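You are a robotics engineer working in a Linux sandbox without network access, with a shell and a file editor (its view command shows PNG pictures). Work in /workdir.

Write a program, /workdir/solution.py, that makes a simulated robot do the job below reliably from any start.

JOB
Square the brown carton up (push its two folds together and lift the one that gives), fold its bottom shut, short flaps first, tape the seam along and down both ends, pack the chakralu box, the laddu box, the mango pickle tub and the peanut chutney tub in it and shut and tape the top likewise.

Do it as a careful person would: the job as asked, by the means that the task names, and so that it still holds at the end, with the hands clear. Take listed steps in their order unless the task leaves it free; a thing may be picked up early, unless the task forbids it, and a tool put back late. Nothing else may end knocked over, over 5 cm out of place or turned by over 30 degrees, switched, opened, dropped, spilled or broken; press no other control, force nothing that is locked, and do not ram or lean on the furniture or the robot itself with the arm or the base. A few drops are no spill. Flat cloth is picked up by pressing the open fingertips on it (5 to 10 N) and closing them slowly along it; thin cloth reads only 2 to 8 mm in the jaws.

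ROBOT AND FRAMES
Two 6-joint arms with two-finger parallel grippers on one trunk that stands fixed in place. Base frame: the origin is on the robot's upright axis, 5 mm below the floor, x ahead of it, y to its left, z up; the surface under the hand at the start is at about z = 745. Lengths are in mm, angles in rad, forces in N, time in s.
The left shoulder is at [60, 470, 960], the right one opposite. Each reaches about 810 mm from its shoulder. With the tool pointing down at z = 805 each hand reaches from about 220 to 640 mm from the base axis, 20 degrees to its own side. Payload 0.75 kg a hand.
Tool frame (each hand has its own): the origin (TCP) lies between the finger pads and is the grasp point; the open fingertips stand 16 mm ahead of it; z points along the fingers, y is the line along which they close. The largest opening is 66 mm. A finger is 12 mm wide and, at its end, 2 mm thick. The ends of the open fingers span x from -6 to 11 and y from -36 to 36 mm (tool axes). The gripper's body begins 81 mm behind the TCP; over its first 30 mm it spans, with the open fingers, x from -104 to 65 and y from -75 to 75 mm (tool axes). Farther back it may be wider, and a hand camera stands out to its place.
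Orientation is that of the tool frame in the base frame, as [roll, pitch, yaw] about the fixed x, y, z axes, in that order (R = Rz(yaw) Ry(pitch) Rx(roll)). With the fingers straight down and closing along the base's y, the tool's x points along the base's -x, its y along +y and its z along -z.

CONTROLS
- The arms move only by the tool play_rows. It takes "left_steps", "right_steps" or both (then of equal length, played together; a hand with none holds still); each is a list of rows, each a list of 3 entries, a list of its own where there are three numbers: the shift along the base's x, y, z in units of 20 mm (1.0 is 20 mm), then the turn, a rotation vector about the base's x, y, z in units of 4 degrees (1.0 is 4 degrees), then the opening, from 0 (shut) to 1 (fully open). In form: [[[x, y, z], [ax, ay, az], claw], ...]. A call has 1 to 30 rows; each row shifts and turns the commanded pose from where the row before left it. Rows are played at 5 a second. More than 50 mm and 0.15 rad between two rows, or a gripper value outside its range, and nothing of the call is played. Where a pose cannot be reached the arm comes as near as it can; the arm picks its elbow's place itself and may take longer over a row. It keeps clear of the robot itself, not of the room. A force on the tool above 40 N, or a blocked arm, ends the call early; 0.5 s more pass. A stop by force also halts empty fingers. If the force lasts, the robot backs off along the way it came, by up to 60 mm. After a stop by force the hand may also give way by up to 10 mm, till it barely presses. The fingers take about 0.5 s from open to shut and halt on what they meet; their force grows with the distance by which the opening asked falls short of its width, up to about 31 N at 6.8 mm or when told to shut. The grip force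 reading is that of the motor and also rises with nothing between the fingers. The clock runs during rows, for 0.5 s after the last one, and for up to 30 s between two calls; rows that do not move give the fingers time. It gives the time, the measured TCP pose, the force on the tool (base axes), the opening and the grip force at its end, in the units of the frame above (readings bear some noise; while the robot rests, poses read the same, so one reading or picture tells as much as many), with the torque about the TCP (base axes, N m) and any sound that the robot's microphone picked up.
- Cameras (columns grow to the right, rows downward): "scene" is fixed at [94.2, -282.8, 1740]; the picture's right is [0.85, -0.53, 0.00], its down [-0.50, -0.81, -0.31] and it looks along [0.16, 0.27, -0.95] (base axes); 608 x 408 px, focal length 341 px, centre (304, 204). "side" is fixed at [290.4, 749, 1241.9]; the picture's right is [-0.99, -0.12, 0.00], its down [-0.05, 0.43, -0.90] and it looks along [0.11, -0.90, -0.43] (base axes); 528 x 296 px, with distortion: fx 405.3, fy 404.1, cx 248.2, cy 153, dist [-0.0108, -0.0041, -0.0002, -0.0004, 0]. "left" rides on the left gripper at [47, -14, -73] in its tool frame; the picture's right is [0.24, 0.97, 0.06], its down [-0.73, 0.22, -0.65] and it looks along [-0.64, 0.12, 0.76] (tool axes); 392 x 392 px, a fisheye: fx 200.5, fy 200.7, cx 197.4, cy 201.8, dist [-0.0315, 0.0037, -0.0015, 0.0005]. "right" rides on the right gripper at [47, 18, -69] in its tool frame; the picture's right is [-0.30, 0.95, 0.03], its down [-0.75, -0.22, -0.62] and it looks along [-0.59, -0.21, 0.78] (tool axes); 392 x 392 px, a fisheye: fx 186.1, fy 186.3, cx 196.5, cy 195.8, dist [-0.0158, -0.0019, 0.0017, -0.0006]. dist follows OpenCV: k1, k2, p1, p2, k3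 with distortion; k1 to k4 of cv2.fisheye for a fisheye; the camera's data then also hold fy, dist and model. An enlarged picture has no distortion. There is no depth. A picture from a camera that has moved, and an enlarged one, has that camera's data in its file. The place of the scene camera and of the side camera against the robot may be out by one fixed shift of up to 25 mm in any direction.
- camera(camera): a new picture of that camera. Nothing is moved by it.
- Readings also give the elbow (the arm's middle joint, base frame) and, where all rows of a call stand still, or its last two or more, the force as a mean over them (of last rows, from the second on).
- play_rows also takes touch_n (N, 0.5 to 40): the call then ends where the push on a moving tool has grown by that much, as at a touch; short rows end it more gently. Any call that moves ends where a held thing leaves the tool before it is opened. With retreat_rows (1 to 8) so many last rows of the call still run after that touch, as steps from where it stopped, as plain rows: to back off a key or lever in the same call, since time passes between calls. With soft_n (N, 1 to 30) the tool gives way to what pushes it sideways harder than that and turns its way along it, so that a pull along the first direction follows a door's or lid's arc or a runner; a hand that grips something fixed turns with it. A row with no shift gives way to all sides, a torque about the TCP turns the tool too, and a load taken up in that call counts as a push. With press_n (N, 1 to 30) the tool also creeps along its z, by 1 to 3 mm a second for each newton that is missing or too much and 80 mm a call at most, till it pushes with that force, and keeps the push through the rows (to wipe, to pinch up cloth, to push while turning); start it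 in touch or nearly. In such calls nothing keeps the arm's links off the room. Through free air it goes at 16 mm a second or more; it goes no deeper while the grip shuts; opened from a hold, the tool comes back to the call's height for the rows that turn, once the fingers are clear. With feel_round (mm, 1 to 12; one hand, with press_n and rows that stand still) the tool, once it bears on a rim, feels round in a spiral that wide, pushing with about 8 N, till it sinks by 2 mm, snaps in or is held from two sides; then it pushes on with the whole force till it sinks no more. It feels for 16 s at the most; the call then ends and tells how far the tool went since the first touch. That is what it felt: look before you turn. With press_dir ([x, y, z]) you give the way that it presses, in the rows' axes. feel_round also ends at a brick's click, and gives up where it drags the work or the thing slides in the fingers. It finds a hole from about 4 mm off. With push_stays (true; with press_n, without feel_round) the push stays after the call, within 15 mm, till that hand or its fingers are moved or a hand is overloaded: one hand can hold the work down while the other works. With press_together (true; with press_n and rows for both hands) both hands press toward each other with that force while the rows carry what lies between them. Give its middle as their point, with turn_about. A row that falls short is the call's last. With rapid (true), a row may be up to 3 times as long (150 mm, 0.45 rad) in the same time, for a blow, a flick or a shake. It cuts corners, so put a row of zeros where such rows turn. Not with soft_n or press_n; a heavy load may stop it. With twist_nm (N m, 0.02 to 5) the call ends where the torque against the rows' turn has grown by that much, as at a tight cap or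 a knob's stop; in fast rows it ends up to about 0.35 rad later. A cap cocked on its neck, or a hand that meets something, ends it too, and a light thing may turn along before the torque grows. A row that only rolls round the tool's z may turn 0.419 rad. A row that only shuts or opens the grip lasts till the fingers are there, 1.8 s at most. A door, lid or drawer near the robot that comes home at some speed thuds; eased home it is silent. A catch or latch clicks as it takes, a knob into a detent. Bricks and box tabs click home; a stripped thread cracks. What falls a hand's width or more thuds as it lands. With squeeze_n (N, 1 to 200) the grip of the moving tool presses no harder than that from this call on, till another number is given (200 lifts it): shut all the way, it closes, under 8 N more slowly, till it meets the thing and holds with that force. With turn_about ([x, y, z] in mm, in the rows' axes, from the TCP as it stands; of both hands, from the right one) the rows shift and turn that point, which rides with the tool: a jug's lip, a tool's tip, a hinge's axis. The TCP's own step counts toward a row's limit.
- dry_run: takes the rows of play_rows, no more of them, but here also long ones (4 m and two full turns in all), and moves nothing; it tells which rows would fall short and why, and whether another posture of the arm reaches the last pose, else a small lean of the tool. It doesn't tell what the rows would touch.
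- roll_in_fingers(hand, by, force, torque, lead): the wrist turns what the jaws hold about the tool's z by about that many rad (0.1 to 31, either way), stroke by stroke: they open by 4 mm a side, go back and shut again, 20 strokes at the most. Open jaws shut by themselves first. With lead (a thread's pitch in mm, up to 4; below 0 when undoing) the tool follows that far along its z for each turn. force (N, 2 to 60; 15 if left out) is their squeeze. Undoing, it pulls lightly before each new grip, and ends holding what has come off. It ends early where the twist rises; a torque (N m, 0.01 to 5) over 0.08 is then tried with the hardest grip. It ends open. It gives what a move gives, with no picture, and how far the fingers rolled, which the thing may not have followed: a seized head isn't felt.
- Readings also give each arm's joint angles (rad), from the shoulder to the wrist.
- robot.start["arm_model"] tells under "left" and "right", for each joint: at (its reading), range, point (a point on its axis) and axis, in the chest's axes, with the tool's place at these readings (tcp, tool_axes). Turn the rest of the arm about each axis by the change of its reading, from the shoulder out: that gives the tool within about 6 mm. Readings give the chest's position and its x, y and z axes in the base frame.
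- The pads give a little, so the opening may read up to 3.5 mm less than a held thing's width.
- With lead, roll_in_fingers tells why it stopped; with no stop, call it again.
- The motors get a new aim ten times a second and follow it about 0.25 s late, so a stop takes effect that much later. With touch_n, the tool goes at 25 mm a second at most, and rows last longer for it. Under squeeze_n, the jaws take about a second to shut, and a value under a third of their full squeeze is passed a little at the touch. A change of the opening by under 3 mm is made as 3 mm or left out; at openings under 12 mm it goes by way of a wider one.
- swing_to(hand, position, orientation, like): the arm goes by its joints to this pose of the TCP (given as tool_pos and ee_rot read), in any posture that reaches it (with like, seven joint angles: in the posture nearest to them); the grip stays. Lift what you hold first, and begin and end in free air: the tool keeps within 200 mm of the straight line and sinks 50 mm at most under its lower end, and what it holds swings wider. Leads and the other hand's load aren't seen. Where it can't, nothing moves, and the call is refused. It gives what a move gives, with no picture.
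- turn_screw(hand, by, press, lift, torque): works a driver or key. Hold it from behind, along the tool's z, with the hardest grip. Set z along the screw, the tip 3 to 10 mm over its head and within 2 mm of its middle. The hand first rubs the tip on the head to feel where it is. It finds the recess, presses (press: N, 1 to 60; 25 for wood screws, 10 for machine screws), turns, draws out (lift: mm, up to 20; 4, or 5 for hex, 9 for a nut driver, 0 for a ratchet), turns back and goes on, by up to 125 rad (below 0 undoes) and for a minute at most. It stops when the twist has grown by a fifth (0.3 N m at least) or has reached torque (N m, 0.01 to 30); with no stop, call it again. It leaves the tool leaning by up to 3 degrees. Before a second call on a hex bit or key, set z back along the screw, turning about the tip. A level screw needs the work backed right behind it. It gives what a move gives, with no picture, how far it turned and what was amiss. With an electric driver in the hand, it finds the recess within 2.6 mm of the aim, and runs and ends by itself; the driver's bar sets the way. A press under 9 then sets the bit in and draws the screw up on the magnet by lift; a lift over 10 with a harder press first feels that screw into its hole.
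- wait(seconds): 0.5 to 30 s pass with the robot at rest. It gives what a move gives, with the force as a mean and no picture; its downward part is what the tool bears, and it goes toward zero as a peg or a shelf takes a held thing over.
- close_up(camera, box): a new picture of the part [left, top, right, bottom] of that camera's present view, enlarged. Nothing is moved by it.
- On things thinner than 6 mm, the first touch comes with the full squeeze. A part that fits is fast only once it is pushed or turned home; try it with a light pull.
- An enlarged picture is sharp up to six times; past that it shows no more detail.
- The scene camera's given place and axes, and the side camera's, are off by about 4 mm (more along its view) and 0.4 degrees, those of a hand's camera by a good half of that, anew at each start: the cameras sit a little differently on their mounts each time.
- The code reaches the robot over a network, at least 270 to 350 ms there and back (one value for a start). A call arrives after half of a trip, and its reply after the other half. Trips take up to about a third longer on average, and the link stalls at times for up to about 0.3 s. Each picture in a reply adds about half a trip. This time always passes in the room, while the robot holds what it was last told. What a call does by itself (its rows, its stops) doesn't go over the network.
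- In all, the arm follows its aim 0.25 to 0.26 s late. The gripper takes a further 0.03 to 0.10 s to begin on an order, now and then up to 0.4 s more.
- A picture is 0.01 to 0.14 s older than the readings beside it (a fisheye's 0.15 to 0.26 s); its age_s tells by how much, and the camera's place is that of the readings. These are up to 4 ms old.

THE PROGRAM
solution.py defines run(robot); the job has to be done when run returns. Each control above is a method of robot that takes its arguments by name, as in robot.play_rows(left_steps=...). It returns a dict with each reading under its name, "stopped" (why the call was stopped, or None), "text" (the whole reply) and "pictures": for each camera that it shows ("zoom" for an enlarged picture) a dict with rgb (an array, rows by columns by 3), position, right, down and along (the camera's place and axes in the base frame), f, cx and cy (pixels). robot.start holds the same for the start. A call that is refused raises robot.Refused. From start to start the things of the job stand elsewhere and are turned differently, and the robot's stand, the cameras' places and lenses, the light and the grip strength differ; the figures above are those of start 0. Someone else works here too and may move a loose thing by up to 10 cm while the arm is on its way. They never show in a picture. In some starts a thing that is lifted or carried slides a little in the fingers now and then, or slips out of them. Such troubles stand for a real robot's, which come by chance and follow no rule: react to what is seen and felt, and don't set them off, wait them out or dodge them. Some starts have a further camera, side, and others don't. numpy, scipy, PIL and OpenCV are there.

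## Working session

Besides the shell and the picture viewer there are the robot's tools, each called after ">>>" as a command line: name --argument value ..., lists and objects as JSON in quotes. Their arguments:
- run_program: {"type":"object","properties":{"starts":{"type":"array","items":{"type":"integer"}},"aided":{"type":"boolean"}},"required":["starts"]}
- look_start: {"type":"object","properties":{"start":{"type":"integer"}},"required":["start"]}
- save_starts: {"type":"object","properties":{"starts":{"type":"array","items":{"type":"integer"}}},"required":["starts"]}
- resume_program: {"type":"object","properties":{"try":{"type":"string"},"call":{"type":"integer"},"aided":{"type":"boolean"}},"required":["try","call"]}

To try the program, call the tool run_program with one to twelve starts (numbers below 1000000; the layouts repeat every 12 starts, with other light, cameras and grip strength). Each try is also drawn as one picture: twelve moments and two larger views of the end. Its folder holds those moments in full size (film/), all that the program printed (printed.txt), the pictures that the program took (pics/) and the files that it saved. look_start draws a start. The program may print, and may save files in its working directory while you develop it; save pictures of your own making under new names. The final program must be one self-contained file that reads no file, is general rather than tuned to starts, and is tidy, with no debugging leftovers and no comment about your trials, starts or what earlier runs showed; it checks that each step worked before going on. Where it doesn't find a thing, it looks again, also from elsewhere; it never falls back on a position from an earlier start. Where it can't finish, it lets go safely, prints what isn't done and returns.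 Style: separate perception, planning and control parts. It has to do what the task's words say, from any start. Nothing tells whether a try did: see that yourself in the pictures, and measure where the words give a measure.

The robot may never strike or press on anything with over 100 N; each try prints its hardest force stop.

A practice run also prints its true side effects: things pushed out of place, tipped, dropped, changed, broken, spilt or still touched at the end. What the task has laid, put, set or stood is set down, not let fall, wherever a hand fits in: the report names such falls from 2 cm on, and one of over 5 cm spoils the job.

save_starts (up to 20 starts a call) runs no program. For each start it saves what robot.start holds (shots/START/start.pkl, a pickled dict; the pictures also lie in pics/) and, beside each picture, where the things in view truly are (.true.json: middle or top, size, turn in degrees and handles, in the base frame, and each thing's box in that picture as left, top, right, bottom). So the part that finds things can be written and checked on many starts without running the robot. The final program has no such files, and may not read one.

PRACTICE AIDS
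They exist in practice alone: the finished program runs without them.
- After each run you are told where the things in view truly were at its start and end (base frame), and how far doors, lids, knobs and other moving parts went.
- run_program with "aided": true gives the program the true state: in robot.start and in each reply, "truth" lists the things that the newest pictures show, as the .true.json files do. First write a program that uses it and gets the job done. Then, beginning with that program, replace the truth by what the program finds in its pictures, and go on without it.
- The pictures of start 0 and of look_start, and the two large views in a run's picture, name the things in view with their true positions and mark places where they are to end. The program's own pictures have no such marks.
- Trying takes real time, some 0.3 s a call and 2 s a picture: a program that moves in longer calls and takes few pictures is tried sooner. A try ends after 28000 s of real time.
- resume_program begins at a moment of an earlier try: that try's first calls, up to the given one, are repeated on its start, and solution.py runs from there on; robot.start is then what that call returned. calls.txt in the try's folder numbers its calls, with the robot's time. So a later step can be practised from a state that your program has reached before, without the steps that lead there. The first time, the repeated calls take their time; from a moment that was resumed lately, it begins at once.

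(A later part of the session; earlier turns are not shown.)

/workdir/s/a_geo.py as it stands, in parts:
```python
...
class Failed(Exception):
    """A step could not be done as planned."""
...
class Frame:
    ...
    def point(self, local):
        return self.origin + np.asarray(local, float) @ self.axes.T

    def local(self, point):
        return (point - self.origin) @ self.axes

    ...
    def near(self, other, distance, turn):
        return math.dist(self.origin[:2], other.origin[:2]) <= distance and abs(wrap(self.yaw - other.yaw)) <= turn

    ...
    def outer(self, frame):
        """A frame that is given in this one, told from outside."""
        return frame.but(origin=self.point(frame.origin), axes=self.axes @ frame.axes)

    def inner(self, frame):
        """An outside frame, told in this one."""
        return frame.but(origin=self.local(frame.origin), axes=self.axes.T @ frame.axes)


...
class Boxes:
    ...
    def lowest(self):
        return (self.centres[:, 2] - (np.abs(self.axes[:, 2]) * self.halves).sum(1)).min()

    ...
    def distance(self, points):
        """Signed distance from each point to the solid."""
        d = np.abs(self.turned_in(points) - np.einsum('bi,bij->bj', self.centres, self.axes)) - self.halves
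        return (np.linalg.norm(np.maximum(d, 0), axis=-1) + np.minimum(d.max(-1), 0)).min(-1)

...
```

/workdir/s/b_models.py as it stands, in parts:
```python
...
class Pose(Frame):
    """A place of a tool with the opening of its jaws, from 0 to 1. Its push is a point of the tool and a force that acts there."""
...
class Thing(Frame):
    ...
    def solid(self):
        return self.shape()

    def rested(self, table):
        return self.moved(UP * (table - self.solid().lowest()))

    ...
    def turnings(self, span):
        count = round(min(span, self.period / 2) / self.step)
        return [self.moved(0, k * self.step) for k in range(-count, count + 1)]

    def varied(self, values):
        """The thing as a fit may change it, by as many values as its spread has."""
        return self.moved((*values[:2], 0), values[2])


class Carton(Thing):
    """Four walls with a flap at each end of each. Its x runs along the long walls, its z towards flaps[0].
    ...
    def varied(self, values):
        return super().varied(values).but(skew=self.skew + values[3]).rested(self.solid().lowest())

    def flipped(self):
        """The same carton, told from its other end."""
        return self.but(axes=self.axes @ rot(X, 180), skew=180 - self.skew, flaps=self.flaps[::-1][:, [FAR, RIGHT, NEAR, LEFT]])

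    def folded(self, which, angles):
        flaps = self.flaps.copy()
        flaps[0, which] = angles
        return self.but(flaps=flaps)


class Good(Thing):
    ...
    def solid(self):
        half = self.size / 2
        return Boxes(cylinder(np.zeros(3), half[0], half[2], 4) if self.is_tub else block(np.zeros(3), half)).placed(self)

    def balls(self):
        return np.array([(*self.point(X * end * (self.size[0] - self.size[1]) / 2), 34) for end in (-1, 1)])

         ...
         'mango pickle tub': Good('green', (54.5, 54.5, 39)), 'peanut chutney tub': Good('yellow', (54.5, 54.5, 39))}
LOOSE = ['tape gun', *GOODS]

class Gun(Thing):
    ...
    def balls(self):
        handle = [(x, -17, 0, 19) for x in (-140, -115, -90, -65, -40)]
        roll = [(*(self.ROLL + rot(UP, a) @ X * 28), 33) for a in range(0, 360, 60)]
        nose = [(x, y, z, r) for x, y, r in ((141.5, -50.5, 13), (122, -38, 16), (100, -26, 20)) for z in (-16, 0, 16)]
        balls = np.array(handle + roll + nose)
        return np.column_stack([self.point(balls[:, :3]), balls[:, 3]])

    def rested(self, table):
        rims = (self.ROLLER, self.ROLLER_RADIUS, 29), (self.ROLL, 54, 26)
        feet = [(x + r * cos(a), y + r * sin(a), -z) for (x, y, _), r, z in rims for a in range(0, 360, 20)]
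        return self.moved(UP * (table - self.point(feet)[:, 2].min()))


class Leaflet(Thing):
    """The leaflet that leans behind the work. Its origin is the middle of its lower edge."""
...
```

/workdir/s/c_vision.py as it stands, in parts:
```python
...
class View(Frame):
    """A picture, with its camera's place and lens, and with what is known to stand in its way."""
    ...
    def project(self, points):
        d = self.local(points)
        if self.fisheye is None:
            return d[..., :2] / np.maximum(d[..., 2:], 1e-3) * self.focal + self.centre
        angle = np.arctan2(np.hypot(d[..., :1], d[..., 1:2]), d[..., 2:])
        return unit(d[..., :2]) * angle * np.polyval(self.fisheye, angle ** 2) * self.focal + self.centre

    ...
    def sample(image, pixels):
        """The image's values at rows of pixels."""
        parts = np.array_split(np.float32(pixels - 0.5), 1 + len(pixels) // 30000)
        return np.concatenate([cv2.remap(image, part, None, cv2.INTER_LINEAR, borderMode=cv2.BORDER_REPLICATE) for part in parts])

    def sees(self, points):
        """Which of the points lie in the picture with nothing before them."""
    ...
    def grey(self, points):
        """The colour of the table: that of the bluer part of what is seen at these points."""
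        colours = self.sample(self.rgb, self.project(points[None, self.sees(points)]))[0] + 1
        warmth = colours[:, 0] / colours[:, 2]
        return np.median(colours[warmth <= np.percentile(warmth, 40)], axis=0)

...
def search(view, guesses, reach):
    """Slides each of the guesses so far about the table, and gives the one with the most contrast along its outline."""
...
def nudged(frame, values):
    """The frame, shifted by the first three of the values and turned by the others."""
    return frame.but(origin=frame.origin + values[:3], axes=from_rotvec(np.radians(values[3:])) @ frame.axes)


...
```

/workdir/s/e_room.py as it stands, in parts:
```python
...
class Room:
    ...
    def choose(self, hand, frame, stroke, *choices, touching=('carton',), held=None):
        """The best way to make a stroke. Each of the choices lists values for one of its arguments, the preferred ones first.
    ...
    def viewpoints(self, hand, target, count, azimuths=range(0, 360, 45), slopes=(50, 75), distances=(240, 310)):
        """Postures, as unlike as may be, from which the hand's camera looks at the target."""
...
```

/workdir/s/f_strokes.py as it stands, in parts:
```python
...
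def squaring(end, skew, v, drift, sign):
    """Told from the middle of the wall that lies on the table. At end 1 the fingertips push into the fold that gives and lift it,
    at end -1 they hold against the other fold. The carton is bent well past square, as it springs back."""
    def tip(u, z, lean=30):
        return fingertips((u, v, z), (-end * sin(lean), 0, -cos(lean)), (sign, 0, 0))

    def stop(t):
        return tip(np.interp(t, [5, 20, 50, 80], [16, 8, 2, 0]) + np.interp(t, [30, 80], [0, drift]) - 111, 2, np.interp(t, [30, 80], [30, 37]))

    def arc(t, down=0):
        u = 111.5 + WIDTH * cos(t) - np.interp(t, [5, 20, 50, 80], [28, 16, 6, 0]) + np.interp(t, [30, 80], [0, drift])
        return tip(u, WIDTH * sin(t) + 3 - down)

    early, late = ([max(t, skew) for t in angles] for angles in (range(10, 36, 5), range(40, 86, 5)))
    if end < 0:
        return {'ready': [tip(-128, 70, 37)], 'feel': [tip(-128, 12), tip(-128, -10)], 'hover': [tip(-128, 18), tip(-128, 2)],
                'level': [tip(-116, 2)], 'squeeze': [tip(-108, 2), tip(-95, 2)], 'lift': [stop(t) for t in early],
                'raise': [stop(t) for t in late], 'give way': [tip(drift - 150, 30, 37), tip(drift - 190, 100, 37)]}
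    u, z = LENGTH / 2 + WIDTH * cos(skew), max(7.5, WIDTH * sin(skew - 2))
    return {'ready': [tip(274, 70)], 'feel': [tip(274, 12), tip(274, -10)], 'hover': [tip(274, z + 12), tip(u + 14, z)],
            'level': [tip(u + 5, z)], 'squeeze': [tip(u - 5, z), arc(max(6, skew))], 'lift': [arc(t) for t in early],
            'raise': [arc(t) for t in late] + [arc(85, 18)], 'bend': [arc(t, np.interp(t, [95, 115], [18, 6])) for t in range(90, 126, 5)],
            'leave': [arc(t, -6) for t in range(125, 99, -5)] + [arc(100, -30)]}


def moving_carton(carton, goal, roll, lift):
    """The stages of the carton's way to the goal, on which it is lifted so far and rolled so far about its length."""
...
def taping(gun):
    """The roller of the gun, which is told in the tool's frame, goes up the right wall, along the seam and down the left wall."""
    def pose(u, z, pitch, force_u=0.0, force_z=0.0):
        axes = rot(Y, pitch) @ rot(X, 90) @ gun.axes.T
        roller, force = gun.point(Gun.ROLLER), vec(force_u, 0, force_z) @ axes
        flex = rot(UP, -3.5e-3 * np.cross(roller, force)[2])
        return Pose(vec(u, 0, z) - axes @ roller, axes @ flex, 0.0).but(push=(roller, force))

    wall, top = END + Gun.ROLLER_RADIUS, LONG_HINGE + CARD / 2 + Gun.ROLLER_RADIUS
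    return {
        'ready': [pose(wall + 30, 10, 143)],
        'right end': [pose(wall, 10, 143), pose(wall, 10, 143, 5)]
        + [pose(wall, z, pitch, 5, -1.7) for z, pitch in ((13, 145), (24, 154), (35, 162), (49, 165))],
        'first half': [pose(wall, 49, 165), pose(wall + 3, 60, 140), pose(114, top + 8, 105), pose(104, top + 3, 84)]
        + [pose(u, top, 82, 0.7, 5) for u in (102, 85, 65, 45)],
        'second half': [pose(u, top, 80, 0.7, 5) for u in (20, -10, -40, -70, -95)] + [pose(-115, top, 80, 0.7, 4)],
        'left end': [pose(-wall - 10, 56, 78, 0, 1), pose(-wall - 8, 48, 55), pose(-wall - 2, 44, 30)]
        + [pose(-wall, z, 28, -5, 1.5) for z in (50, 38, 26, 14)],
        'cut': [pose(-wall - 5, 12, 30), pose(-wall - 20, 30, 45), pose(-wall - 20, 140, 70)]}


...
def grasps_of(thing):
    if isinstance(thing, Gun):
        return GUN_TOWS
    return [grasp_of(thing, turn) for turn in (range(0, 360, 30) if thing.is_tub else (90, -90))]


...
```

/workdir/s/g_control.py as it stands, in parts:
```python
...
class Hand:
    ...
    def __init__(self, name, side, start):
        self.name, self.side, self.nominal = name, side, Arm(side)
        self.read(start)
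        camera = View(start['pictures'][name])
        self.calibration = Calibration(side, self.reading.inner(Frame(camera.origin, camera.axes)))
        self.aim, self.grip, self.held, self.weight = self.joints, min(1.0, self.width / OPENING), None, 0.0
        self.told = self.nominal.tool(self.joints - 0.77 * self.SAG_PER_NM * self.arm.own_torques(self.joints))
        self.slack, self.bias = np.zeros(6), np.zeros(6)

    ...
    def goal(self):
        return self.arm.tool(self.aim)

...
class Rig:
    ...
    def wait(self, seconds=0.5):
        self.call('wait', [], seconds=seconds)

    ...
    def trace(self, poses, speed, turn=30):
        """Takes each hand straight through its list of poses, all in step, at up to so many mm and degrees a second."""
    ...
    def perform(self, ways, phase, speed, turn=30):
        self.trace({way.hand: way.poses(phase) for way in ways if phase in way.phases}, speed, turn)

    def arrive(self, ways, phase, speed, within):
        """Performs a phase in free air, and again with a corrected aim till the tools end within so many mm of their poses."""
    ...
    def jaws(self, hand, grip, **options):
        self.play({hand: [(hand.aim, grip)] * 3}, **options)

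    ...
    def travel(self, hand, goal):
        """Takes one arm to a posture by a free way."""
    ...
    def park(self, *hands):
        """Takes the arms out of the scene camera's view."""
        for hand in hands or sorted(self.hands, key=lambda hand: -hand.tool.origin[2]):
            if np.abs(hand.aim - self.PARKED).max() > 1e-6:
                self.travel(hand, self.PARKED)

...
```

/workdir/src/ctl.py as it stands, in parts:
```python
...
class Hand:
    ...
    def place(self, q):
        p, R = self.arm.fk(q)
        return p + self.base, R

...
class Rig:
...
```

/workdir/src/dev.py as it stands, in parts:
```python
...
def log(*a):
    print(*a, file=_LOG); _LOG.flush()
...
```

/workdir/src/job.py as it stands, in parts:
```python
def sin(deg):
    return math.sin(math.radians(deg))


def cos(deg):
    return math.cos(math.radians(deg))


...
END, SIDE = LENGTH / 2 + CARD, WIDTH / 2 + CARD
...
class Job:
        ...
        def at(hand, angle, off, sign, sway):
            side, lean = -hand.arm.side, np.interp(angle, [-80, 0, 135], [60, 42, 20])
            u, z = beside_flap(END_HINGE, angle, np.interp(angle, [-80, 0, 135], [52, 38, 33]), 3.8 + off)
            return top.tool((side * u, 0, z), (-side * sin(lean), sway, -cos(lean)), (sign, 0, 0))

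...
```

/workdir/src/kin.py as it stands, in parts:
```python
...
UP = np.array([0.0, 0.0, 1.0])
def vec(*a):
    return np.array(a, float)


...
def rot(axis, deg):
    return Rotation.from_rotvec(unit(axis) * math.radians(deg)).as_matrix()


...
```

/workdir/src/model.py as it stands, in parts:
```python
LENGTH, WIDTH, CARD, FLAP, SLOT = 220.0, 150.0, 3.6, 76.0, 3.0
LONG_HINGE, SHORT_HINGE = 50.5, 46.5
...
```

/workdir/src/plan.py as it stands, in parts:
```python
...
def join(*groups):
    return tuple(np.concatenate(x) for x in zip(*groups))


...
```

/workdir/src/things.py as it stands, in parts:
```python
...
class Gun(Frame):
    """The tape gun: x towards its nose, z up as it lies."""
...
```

View /workdir/v/m.png

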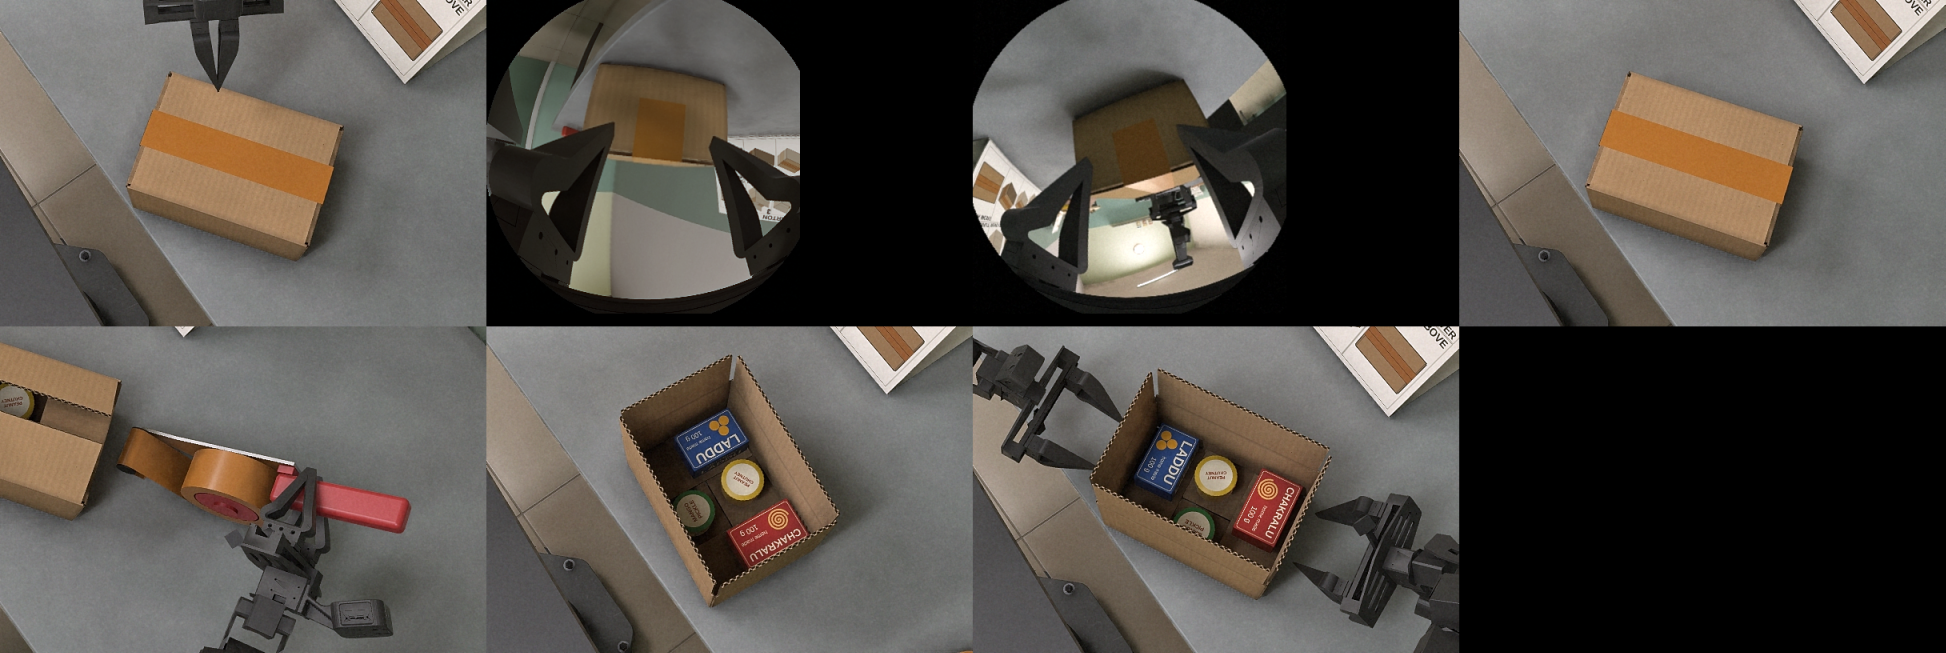

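```bash
cd /workdir && cat > s/d_eyes.py <<'E'
class Eyes:
    """Takes pictures, and keeps the room's things where these show them."""
    SURE = 0.55
    TILES = [vec(450, y, TABLE) for y in (-450, -150, 150, 450)]

    def __init__(self, robot, room):
        self.robot, self.room, self.offsets = robot, room, np.zeros(6)
        views = {camera: View(picture) for camera, picture in robot.start['pictures'].items() if camera != 'side'}
        table = np.array([(x, y, TABLE) for x in range(320, 640, 15) for y in range(-500, 450, 15)])
        self.scene, self.greys = views['scene'], {camera: view.grey(table) for camera, view in views.items()}

    def arms(self):
        return np.vstack([hand.arm.balls(hand.joints, hand.width)[0] for hand in self.room.hands])

    def overhead(self, points, margin):
        """An enlarged view of the scene camera that takes in the points and so many mm round them."""
        scene = nudged(self.scene, self.offsets)
        pixels, margins = scene.project(points), margin * scene.focal / scene.local(points)[:, 2:]
        low = np.clip((pixels - margins).min(0), 0, scene.size - 40)
        box = np.r_[low, np.clip((pixels + margins).max(0), low + 40, scene.size)].round().astype(int).tolist()
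        view = View(self.robot.close_up(camera='scene', box=box)['pictures']['zoom'], self.greys['scene'])
        return nudged(view, self.offsets).but(balls=self.arms())

    def around(self, things, margin=20):
        return self.overhead(np.vstack([thing.rim() for thing in things]), margin)

    def from_hand(self, hand):
        view, camera = View(self.robot.camera(camera=hand.name)['pictures'][hand.name], self.greys[hand.name]), hand.calibration.camera(hand.joints)
        return view.but(origin=camera.origin, axes=camera.axes, balls=self.arms())

    def screened(self, view, name):
        return view.but(screens=list(self.room.solids(name).values()))

    def locate(self, name, tries, reach, span):
        """Seeks a thing so far from, and so much turned against, the guess of each (view, guess). Tells whether it was found."""
        best, surest = None, self.SURE
        for view, guess in tries:
            view = self.screened(view, name)
            guess = search(view, guess.turnings(span), reach)
            values, ((found, sought),) = fit(lambda values: (guess.varied(values), [view]), guess.spread)
            if found / (sought + 10) > surest:
                best, surest = guess.varied(values), found / (sought + 10)
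        if best:
            self.room.things[name] = best
        return best is not None

    def find(self, name, *guesses):
        """Looks for a thing where it is guessed to be, then farther round."""
        for reach, span in ((40, 12), (150, 180)):
            view = self.around(guesses, reach + 15)
            if self.locate(name, [(view, guess) for guess in guesses], reach, span):
                return True
        return False

    def scan(self, name, guesses, tiles):
        """Looks for a thing in each (middle, view) of the tiles."""
        tries = [(view, guess.moved((middle - guess.origin) * (1, 1, 0))) for middle, view in tiles for guess in guesses]
        return self.locate(name, tries, 290, 180)

    def tiles(self):
        return [(middle, self.overhead(middle[None], 320)) for middle in self.TILES]

    def moved_things(self):
        """The names of the things that no longer seem to be where they were."""
        view, names = self.around([thing for thing in self.room.things.values() if not isinstance(thing, Leaflet)]), []
        for name, thing in self.room.things.items():
            edges = self.screened(view, name).edges(thing, thing.shape().marks(thing.grain), 2)
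            if len(edges.marks) < 0.6 * (edges.sought - 12):
                names.append(name)
        return names

    def flap_angles(self, *flaps):
        """For each of these flaps of the carton, the angle at which its free edges show best."""
        carton, angles = self.room.things['carton'], range(-12, 101, 2)
        view = self.around([carton], 40)
        light = np.log(cv2.GaussianBlur(view.rgb.sum(-1), (0, 0), 0.7) + 0.15)
        rough = np.clip(cv2.morphologyEx(light, cv2.MORPH_GRADIENT, np.ones((3, 3))) / 0.3, 0, 1)

        def shows(flap, angle):
            marks = [(flap, 0, u, 1, 0) for u in np.linspace(-1, 1, 31)] + [(flap, 1, u, r, 0) for u in (-1, 1) for r in np.linspace(-0.4, 0.9, 6)]
            shape = carton.folded(flap, angle).shape()
            points = shape.at(np.array(marks))
            seen = view.sees(points) & (shape.hit(view.origin, points - view.origin) > 0.991)
            return view.sample(rough, view.project(points)[None])[0, seen].sum() / (seen.sum() + 6)

        return [max(angles, key=lambda angle: shows(flap, angle)) for flap in flaps]

    def taped(self, view, places):
        """Whether the view shows tape at all these places of the carton's middle line: it is less blue than the card beside it."""
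        points = self.room.things['carton'].point(np.array(places) + np.multiply.outer((-10, 10, -45, 45), Y)[:, None])
        colours = view.sample(cv2.blur(view.rgb, (5, 5)), view.project(points)) + 1e-3
        blueness = colours[..., 2] / colours[..., 0]
        seen = view.sees(points.reshape(-1, 3)).reshape(4, -1)
        if seen[:2].any(0).mean() < 0.6 or not seen[2:].any():
            raise Failed('the tape could not be seen')
        return bool((blueness[:2][seen[:2]] < 0.75 * np.median(blueness[2:][seen[2:]])).all())

    def held_gun(self, hand):
        """The gun as it now sits in the fingers, told in the tool's frame."""
        tool, gun = hand.tool, hand.held
        views = [self.screened(view, 'tape gun') for view in (self.around([tool.outer(gun)], 40), self.from_hand(hand))]

        def seated(values):
            return nudged(BASE, values).outer(gun)

        values, counts = fit(lambda values: (tool.outer(seated(values)), views), (6, 1.5, 4, 1.5, 6, 1), radii=(24, 12, 6, 3))
        if counts[:, 0].sum() < 0.4 * counts[:, 1].sum() + 10:
            raise Failed('the tape gun has turned in the fingers')
        return seated(values)
E
cat > s/h_job.py <<'E'
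# =========================================================================== job

def station(x, y, yaw):
    return BASE.moved((x, y, 0), yaw)


def best_of(plan, cases):
    """The ways that plan gives for the first of the cases that is good enough, or else for the best one."""
    best, best_merit, failure = None, -np.inf, Failed('there is no free place')
    for case in cases:
        try:
            ways = plan(*case)
        except Failed as error:
            failure = error
            continue
        merit = min(way.merit for way in ways)
        if merit > best_merit:
            best, best_merit = ways, merit
        if merit > 10:
            break
    if best is None:
        raise failure
    return best


class Worker:
    """What the steps of the job have in common: looking for things, getting at them, and moving them."""
    MIDDLE = station(412, -54, -56)

    def __init__(self, robot):
        self.rig = Rig(robot)
        self.room, (self.left, self.right) = self.rig.room, self.rig.hands
        self.eyes, self.things = Eyes(robot, self.room), self.room.things
        self.load, self.gun_home = None, None

    @property
    def carton(self):
        return self.things['carton']

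    def nearest_hand(self, point):
        return min(self.rig.hands, key=lambda hand: math.dist(point, hand.arm.shoulder))

    def views_from(self, hand, postures):
        """The joint readings and the hand camera's view in each of the postures."""
        views = []
        for posture in postures:
            self.rig.travel(hand, posture, 1.0)
            self.rig.wait()
            views.append((hand.joints, self.eyes.from_hand(hand)))
        self.rig.park(hand)
        return views

    def seek(self, name, *guesses):
        """Finds a thing: where it is guessed to be, else anywhere in the scene camera's view, else with the hands' cameras."""
        if self.eyes.find(name, *guesses):
            return
        self.rig.park(*(hand for hand in self.rig.hands if not hand.held))
        if self.eyes.scan(name, guesses, self.eyes.tiles()) and self.eyes.find(name, self.things[name]):
            return
        for middle in [guesses[0].origin] + self.eyes.TILES:
            hand = next((self.rig.hands[hand is self.left] for hand in self.rig.hands if hand.held), self.nearest_hand(middle))
            views = self.views_from(hand, self.room.viewpoints(hand, middle, 2, distances=(330, 400)))
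            if self.eyes.scan(name, guesses, [(middle, view) for _, view in views]):
                return
        raise Failed(f'the {name} is nowhere to be seen')

    def look_round(self):
        """Finds again whatever seems to have moved, and tells whether anything has."""
        before = dict(self.things)
        for name in self.eyes.moved_things():
            self.seek(name, self.things[name])
        moved = [name for name, thing in before.items() if not self.things[name].near(thing, 8, 4)]
        if 'tape gun' in moved and before['tape gun'].near(self.gun_home, 20, 10):
            self.gun_home = self.things['tape gun']
        return bool(moved)

    def approach(self, plan):
        """Takes the hands to the beginning of the ways that plan gives. What is in the way is set aside first."""
        for _ in range(6):
            ways = plan()
            blockers = sorted(name for way in ways for name in way.blockers)
            if blockers:
                self.set_aside(blockers[0], ways)
                continue
            for way in ways:
                self.rig.travel(way.hand, way.path[0], way.poses('ready')[0].grip)
            if not self.look_round():
                return ways
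        raise Failed('the way could not be cleared')

    def grasp(self, name, plan):
        """Shuts a hand on a thing after a close look at it, by a way that is told in the thing's frame."""
        for _ in range(3):
            way, = self.approach(plan)
            hand = way.hand
            self.rig.wait()
            if not self.eyes.locate(name, [(self.eyes.from_hand(hand), way.frame)], 20, 9):
                self.rig.park()
                self.seek(name, way.frame)
            elif self.things[name].near(way.frame, 10, 6):
                break
        else:
            raise Failed(f'the {name} was not seen under the hand')
        way.frame = thing = self.things[name]
        self.rig.arrive([way], 'over', 50, within=1.5)
        self.rig.perform([way], 'reach', 40)
        self.rig.jaws(hand, 0.0, squeeze_n=thing.SQUEEZE)
        self.rig.wait()
        self.load, hand.held, hand.weight = (name, way), way.poses('reach')[0].inner(self.things.pop(name)), 0.0
        if abs(hand.width - thing.thickness) > 7:
            raise Failed(f'the jaws missed the {name}')
        hand.weight = 0.6 * thing.WEIGHT * (len(way.phases['lift']) > 1)
        self.rig.perform([way], 'lift', 55, 20)
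        hand.weight /= 0.6
        return way

    def release(self):
        """Opens the jaws that hold the load, and takes it to rest where it is."""
        name, way = self.load
        hand = way.hand
        thing = hand.tool.outer(hand.held)
        self.things[name] = thing.but(axes=rot(UP, thing.yaw)).rested(self.room.table)
        self.load, hand.held = None, None
        self.rig.jaws(hand, way.poses('ready')[0].grip)
        self.rig.jaws(hand, hand.grip, squeeze_n=200)

    def put_back(self):
        """Sets the load down where it was taken from."""
        name, way = self.load
        hand, poses = way.hand, way.poses('lift')
        strides = [hand.goal.strides(pose, 25, 10) for pose in poses]
        if min(strides) > 1:
            self.rig.travel(hand, hand.arm.posture(poses[-1], way.path[-1]))
        else:
            poses = poses[:1 + strides.index(1)]
        hand.weight *= 0.6
        self.rig.trace({hand: poses[::-1]}, 55, 20)
        self.release()
        self.rig.perform([way], 'ready', 60)
        self.rig.park()
        self.seek(name, self.things[name])

    def shift(self, name, goals):
        """Moves a loose thing to the first of the goals that suits. Goods are lifted a little; the gun is drawn over the table."""
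        def plan(goal):
            thing = self.things[name]
            lift, hand = 55 * isinstance(thing, Good), self.nearest_hand(thing.origin)
            return [self.room.choose(hand, thing, shifting, [thing.inner(goal)], [lift], grasps_of(thing), touching=[name], takes=thing)]

        way = self.grasp(name, lambda: best_of(plan, [(goal,) for goal in goals]))
        self.rig.perform([way], 'carry', 60)
        self.release()
        self.rig.perform([way], 'leave', 60)
        self.rig.park()
        self.seek(name, self.things[name], way.frame)

    def free_places(self, name, turns=(0,)):
        """Places to which a loose thing may go, nearest first. It comes no nearer to the table's edge than is known to be safe."""
        thing, solids = self.things[name], self.room.solids(name).values()
        places = [thing.moved(rot(UP, azimuth) @ X * distance, turn) for distance in range(30, 220, 30) for turn in turns for azimuth in range(0, 360, 30)]
        return [place for place in places if place.origin[0] > min(thing.origin[0] - 1, 360)
                and min(solid.distance(place.rim()).min() for solid in solids) > (35 if isinstance(thing, Good) else 15)]

    def set_aside(self, name, ways):
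        if self.load:
            raise Failed(f'the {name} is in the way')
        swept = np.vstack([way.swept for way in ways])
        self.rig.park()
        places = (place for place in self.free_places(name) if (place.solid().distance(swept[:, :3]) - swept[:, 3]).min() > 20
                  and np.linalg.norm((place.rim() - self.MIDDLE.origin)[:, :2], axis=1).min() > 240)
        self.shift(name, list(itertools.islice(places, 12)))

    def carry(self, goals):
        """Takes the carton between both hands to the first of the goals (station, roll about its length) that suits."""
        def plan(goal, roll):
            solids = self.room.solids('carton')
            stages, gaps = max(((stages, self.room.gaps(rim_balls(stages[2:]), solids))
                                for stages in (moving_carton(self.carton, goal, roll, lift) for lift in ((14, 48) if roll else (0,)))),
                               key=lambda item: min(8, *(gap for name, gap in item[1].items() if name != 'table')))
            pairs, ways = (0, 180, -20, 160, 20, 200, -40, 140, 40, 220)[:10 if roll or self.carton.roll else 2], []
            for hand in (self.right, self.left):
                leans = (0.24,) if roll or self.carton.roll or hand is self.left else (0.8, 1.2)
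                ways.append(self.room.choose(hand, BASE, clasping, [stages], [-hand.side], pairs, leans, (0.2, 0.0), sweeps=rim_balls(stages[2:])))
            ways[0].stages = stages
            return ways

        ways = self.approach(lambda: best_of(plan, goals))
        first, *_, last = ways[0].stages
        self.rig.perform(ways, 'press', 30)
        self.rig.perform(ways, 'carry', 40, 18)
        self.things['carton'] = last
        self.rig.perform(ways, 'leave', 30)
        self.seek('carton', last, first.but(origin=last.origin, axes=rot(UP, last.yaw - first.yaw) @ first.axes).rested(self.room.table), first)
        self.rig.park()

    def bring(self, goal):
        """Has the carton stand at a station, with the end that is to be worked on uppermost."""
        for _ in range(6):
            if self.carton.roll:
                rolls = (-90, 90) if abs(self.carton.roll) == 180 else (-self.carton.roll,)
                self.carry([(station(*place), roll) for place in ROLLING for roll in rolls])
            elif self.carton.near(goal, 12, 3.5):
                return
            else:
                self.carry([(goal, 0)])
        raise Failed('the carton could not be brought to its place')


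ROLLING = [(415, -30, -70), (415, -30, -80), (415, -30, -90), (440, -30, -80), (390, -30, -80)]


class Job(Worker):
    """The steps of the job. Each of them checks its result, and is tried anew if it fails."""
    TRIES = 4

    def __init__(self, robot):
        super().__init__(robot)
        self.free_slots = [(column, row) for row in (1, -1) for column in (1, -1, 0)]
        self.todo = [('find the carton and calibrate the arms', self.calibrate), ('find the other things', self.survey),
                     ('square the carton up', self.square), *self.shutting('bottom'), ('turn the carton over', self.turn_over),
                     *((f'pack the {name}', self.pack, name) for name in GOODS), *self.shutting('top'), ('put the tape gun back', self.tidy)]

    def shutting(self, end):
        return [(f"fold the {end}'s short flaps", self.fold_short_flaps), (f"fold the {end}'s far flap", self.fold_far_flap),
                (f"fold the {end}'s near flap", self.fold_near_flap), (f'tape the {end}', self.tape)]

    def do(self):
        while self.todo and self.attempt(*self.todo[0]):
            self.todo.pop(0)
        print('Not done: ' + '; '.join(step[0] for step in self.todo) + '.' if self.todo else 'The carton is packed and taped.')

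    def attempt(self, title, step, *arguments):
        for _ in range(self.TRIES):
            try:
                step(*arguments)
                return True
            except Failed as failure:
                print(f'Trying to {title}: {failure}.')
                self.recover()
        return False

    def recover(self):
        pass

    def calibrate(self):
        """Finds the flat carton, and from both hands' views of it how the arms, the cameras and the table truly stand."""
        self.rig.park()
        self.eyes.locate('leaflet', [(self.eyes.overhead(vec(720, 0, 850)[None], 420), Leaflet((690, 0, TABLE), rot(UP, -90)))], 280, 180)
        self.seek('carton', Carton(self.MIDDLE.origin, rot(UP, -90) @ rot(X, 90), 2).rested(TABLE))
        shots = {hand.calibration: self.views_from(hand, self.room.viewpoints(hand, self.carton.origin, 14)) for hand in self.rig.hands}
        (carton, offsets, calibrations), counts = calibrate(self.carton, self.eyes.around([self.carton], 40), shots)
        if counts[:, 0].sum() < 0.85 * counts[:, 1].sum():
            raise Failed('the views of the carton do not agree')
        self.things['carton'], self.eyes.offsets, self.room.table = carton, offsets, carton.solid().lowest()
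        self.left.calibration, self.right.calibration = calibrations

    def survey(self):
        if 'leaflet' in self.things:
            self.eyes.find('leaflet', self.things['leaflet'].rested(self.room.table))
        tiles = self.eyes.tiles()
        for name, thing in {'tape gun': Gun(BASE.origin, BASE.axes), **GOODS}.items():
            guess = self.MIDDLE.outer(thing).rested(self.room.table)
            self.seek(name, self.things[name] if self.eyes.scan(name, [guess], tiles) else guess)
        self.gun_home = self.things['tape gun']

    def square(self):
        def plan(v, drift):
            wall = station(*self.carton.point(-WIDTH / 2 * vec(cos(self.carton.skew), sin(self.carton.skew), 0))[:2], self.carton.yaw).moved(UP * self.room.table)
            return [self.room.choose(hand, wall, squaring, [-hand.side], [self.carton.skew], [v], [drift], (-1, 1)) for hand in self.rig.hands]

        def tip(way):
            return way.frame.local(way.hand.tool.point(Pose.TIP))

        def standing(skew, u):
            return ways[0].frame.outer(self.carton.but(origin=X * (u + WIDTH / 2 * cos(skew)), axes=rot(X, 90), skew=skew)).rested(self.room.table)

        rig = self.rig
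        if self.carton.skew > 78:
            return
        ways = self.approach(lambda: best_of(plan, itertools.product((-15, 15, -40, 40), (60, 30, 0))))
        rig.perform(ways, 'feel', 30)
        for way in ways:
            way.frame = way.frame.moved(UP * np.clip(tip(way)[2], -4, 4))
        rig.perform(ways, 'hover', 40)
        rig.arrive(ways, 'level', 20, within=0.6)
        rig.perform(ways, 'squeeze', 20)
        rig.perform(ways, 'lift', 40)
        rig.perform(ways, 'raise', 40)
        u = tip(ways[0])[0] + END
        self.things['carton'] = standing(88, u)
        rig.perform(ways, 'give way', 100)
        rig.park(self.left)
        rig.perform(ways, 'bend', 40)
        rig.perform(ways, 'leave', 30)
        rig.park()
        self.seek('carton', *(standing(skew, u) for skew in (88, 78, 98, 66, 50, 30, 2)))
        if self.carton.skew < 78:
            raise Failed('the carton has sprung back')

    def check_flaps(self, flaps, expected, least):
        self.things['carton'], before = self.carton.folded(flaps, expected), self.carton
        self.rig.park()
        self.seek('carton', self.carton, before)
        angles = self.eyes.flap_angles(*flaps)
        if min(angles) < least:
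            self.things['carton'] = self.carton.folded(flaps, angles)
            raise Failed('a flap has sprung back')
        self.things['carton'] = self.carton.folded(flaps, expected)

    def fold_short_flaps(self):
        """Folds both short flaps right in, and holds them there till they have lost their spring."""
        self.bring(self.MIDDLE)
        ways = self.approach(lambda: [self.room.choose(hand, self.carton, folding_a_short_flap, [-hand.side], (1, -1), (0, 0.15, -0.15, 0.3, -0.3))
                                      for hand in self.rig.hands])
        self.rig.perform(ways, 'fold', 30)
        self.rig.wait(25)
        self.rig.perform(ways, 'leave', 30)
        self.check_flaps([LEFT, RIGHT], 80, least=68)

    def fold_far_flap(self):
        rig = self.rig
        self.bring(self.MIDDLE)
        push, wedge = self.approach(lambda: [self.room.choose(self.left, self.carton, folding_the_far_flap, (1, -1), (0, -0.15, -0.3)),
                                             self.room.choose(self.right, self.carton, wedging_the_short_flaps)])
        rig.perform([wedge], 'lower', 50)
        rig.perform([wedge], 'wedge', 15)
        rig.jaws(self.right, 1.0)
        rig.perform([push], 'fold', 12)
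        rig.jaws(self.right, 0.4)
        rig.perform([wedge], 'leave', 100)
        rig.wait(15)
        rig.perform([push], 'leave', 40)
        self.check_flaps([FAR], 52, least=40)

    def fold_near_flap(self):
        rig = self.rig
        self.bring(self.MIDDLE)
        push, brace = ways = self.approach(lambda: [self.room.choose(self.right, self.carton, folding_the_near_flap, (1, -1)),
                                                    self.room.choose(self.left, self.carton, bracing_the_far_wall, (1, -1), (-0.45, -0.35))])
        rig.perform(ways, 'touch', 30)
        (stand,), outward, lean = brace.poses('touch'), self.carton.axes[:, 1], 0.0
        for pose in push.poses('fold'):
            lean = np.clip(lean + (self.left.tool.origin - stand.origin) @ outward, -3, 25)  # the soft arm must not yield
            rig.trace({self.right: [pose], self.left: [stand.moved(-lean * outward)]}, 8)
        rig.wait(15)
        rig.perform(ways, 'leave', 30)
        self.check_flaps([NEAR], 52, least=38)

    def take_gun(self):
        def lift(gun):
            return [self.room.choose(self.right, gun, lifting_the_gun, (1, -1), (0, 30, -30), (0, -60, 60, -120), (0, -60, 60), touching=['tape gun'], takes=gun)]

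        try:
            lift(self.things['tape gun'])
        except Failed:
            places = self.free_places('tape gun', (0, 20, -20, 40, -40))
            self.shift('tape gun', sorted(places, key=lambda place: math.dist(place.origin[:2], (480, -440)) + 2 * abs(place.yaw))[:12])
        self.grasp('tape gun', lambda: lift(self.things['tape gun']))

    def lay_tape(self):
        """Makes one pass with the gun. Tells whether the tape was heard to come off the roll all the way."""
        def rips(phase):
            before = self.rig.heard.count('rip')
            self.rig.perform([roller], phase, 20, 12)
            return self.rig.heard.count('rip') - before

        roller, holder = self.approach(lambda: [self.room.choose(self.right, self.carton, taping, [self.right.held]),
                                                self.room.choose(self.left, self.carton, holding_the_flaps_down, (1, -1))])
        self.rig.perform([holder], 'hold', 30)
        shut = self.carton.folded([NEAR, RIGHT, FAR, LEFT], 90)
        if not self.eyes.locate('carton', [(self.eyes.around([shut], 40), shut)], 25, 8):
            raise Failed('the flaps did not go down')
        self.right.held = self.eyes.held_gun(self.right)
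        roller = Way(self.right, self.carton, taping(self.right.held))
        right_end, first_half = rips('right end'), rips('first half')
        if first_half < 2:
            raise Failed('the tape did not take')
        self.rig.perform([holder], 'give way', 35)
        second_half, left_end = rips('second half'), rips('left end')
        self.rig.perform([roller], 'cut', 40, 15)
        self.rig.perform([holder], 'leave', 80)
        return min(right_end, left_end) >= 3 and first_half + second_half >= 9

    def is_taped(self):
        if not self.eyes.taped(self.eyes.around([self.carton]), [(u, 0, LONG_HINGE + CARD / 2) for u in range(-102, 103, 6)]):
            return False
        for hand in self.rig.hands:
            end = -hand.side
            postures = self.room.viewpoints(hand, self.carton.point((end * END, 0, 30)), 1, self.carton.yaw + 90 + 90 * end + vec(0, -25, 25), (25, 40), (150, 190))
            for _, view in self.views_from(hand, postures):
                if not self.eyes.taped(view, [(end * END, 0, z) for z in range(8, 45, 6)]):
                    return False
        return True

    def tape(self):
        self.bring(self.MIDDLE)
        self.take_gun()
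        if not self.lay_tape():
            self.rig.park(self.left)
            self.lay_tape()
        self.rig.park(self.left)
        self.put_back()
        self.seek('carton', self.carton)
        if not self.is_taped():
            raise Failed('the tape does not run all the way')

    def turn_over(self):
        if self.carton.flaps[0].any():
            self.things['carton'] = self.carton.flipped()
        self.bring(None)

    def pack(self, name):
        good = self.things[name]
        hand = self.nearest_hand(good.origin)

        def plan(column, row):
            way = self.room.choose(hand, self.carton, putting_in, [good], [hand.side], [column], [row])
            way.slot = column, row
            return [way]

        def put():
            return best_of(plan, [slot for slot in self.free_slots if good.is_tub == (slot[0] == 0)])

        self.bring(station(407, 80 * hand.side, 4 * hand.side - 90) if good.is_tub else station(403, 37 * hand.side, 10 * hand.side - 90))
        put()
        self.grasp(name, lambda: [self.room.choose(hand, self.things[name], picking_up, grasps_of(good), touching=[name])])
        way, = self.approach(put)
        self.rig.perform([way], 'lower', 40)
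        if abs(hand.width - good.thickness) > 7:
            raise Failed(f'the {name} has slipped')
        self.release()
        self.rig.trace({hand: [pose.but(grip=1.0) for pose in way.poses('lower')[::-1]]}, 60)
        del self.things[name]
        self.free_slots = [slot for slot in self.free_slots if slot != way.slot and not slot[0] == way.slot[0] != 0]
        self.rig.park()
        self.seek('carton', self.carton)

    def tidy(self):
        self.look_round()
        if not self.things['tape gun'].near(self.gun_home, 20, 10):
            self.shift('tape gun', [self.gun_home])
        if not self.things['tape gun'].near(self.gun_home, 30, 18):
            raise Failed('the tape gun is not where it was')


def run(robot):
    Job(robot).do()
E
```

```text
(no output)
```

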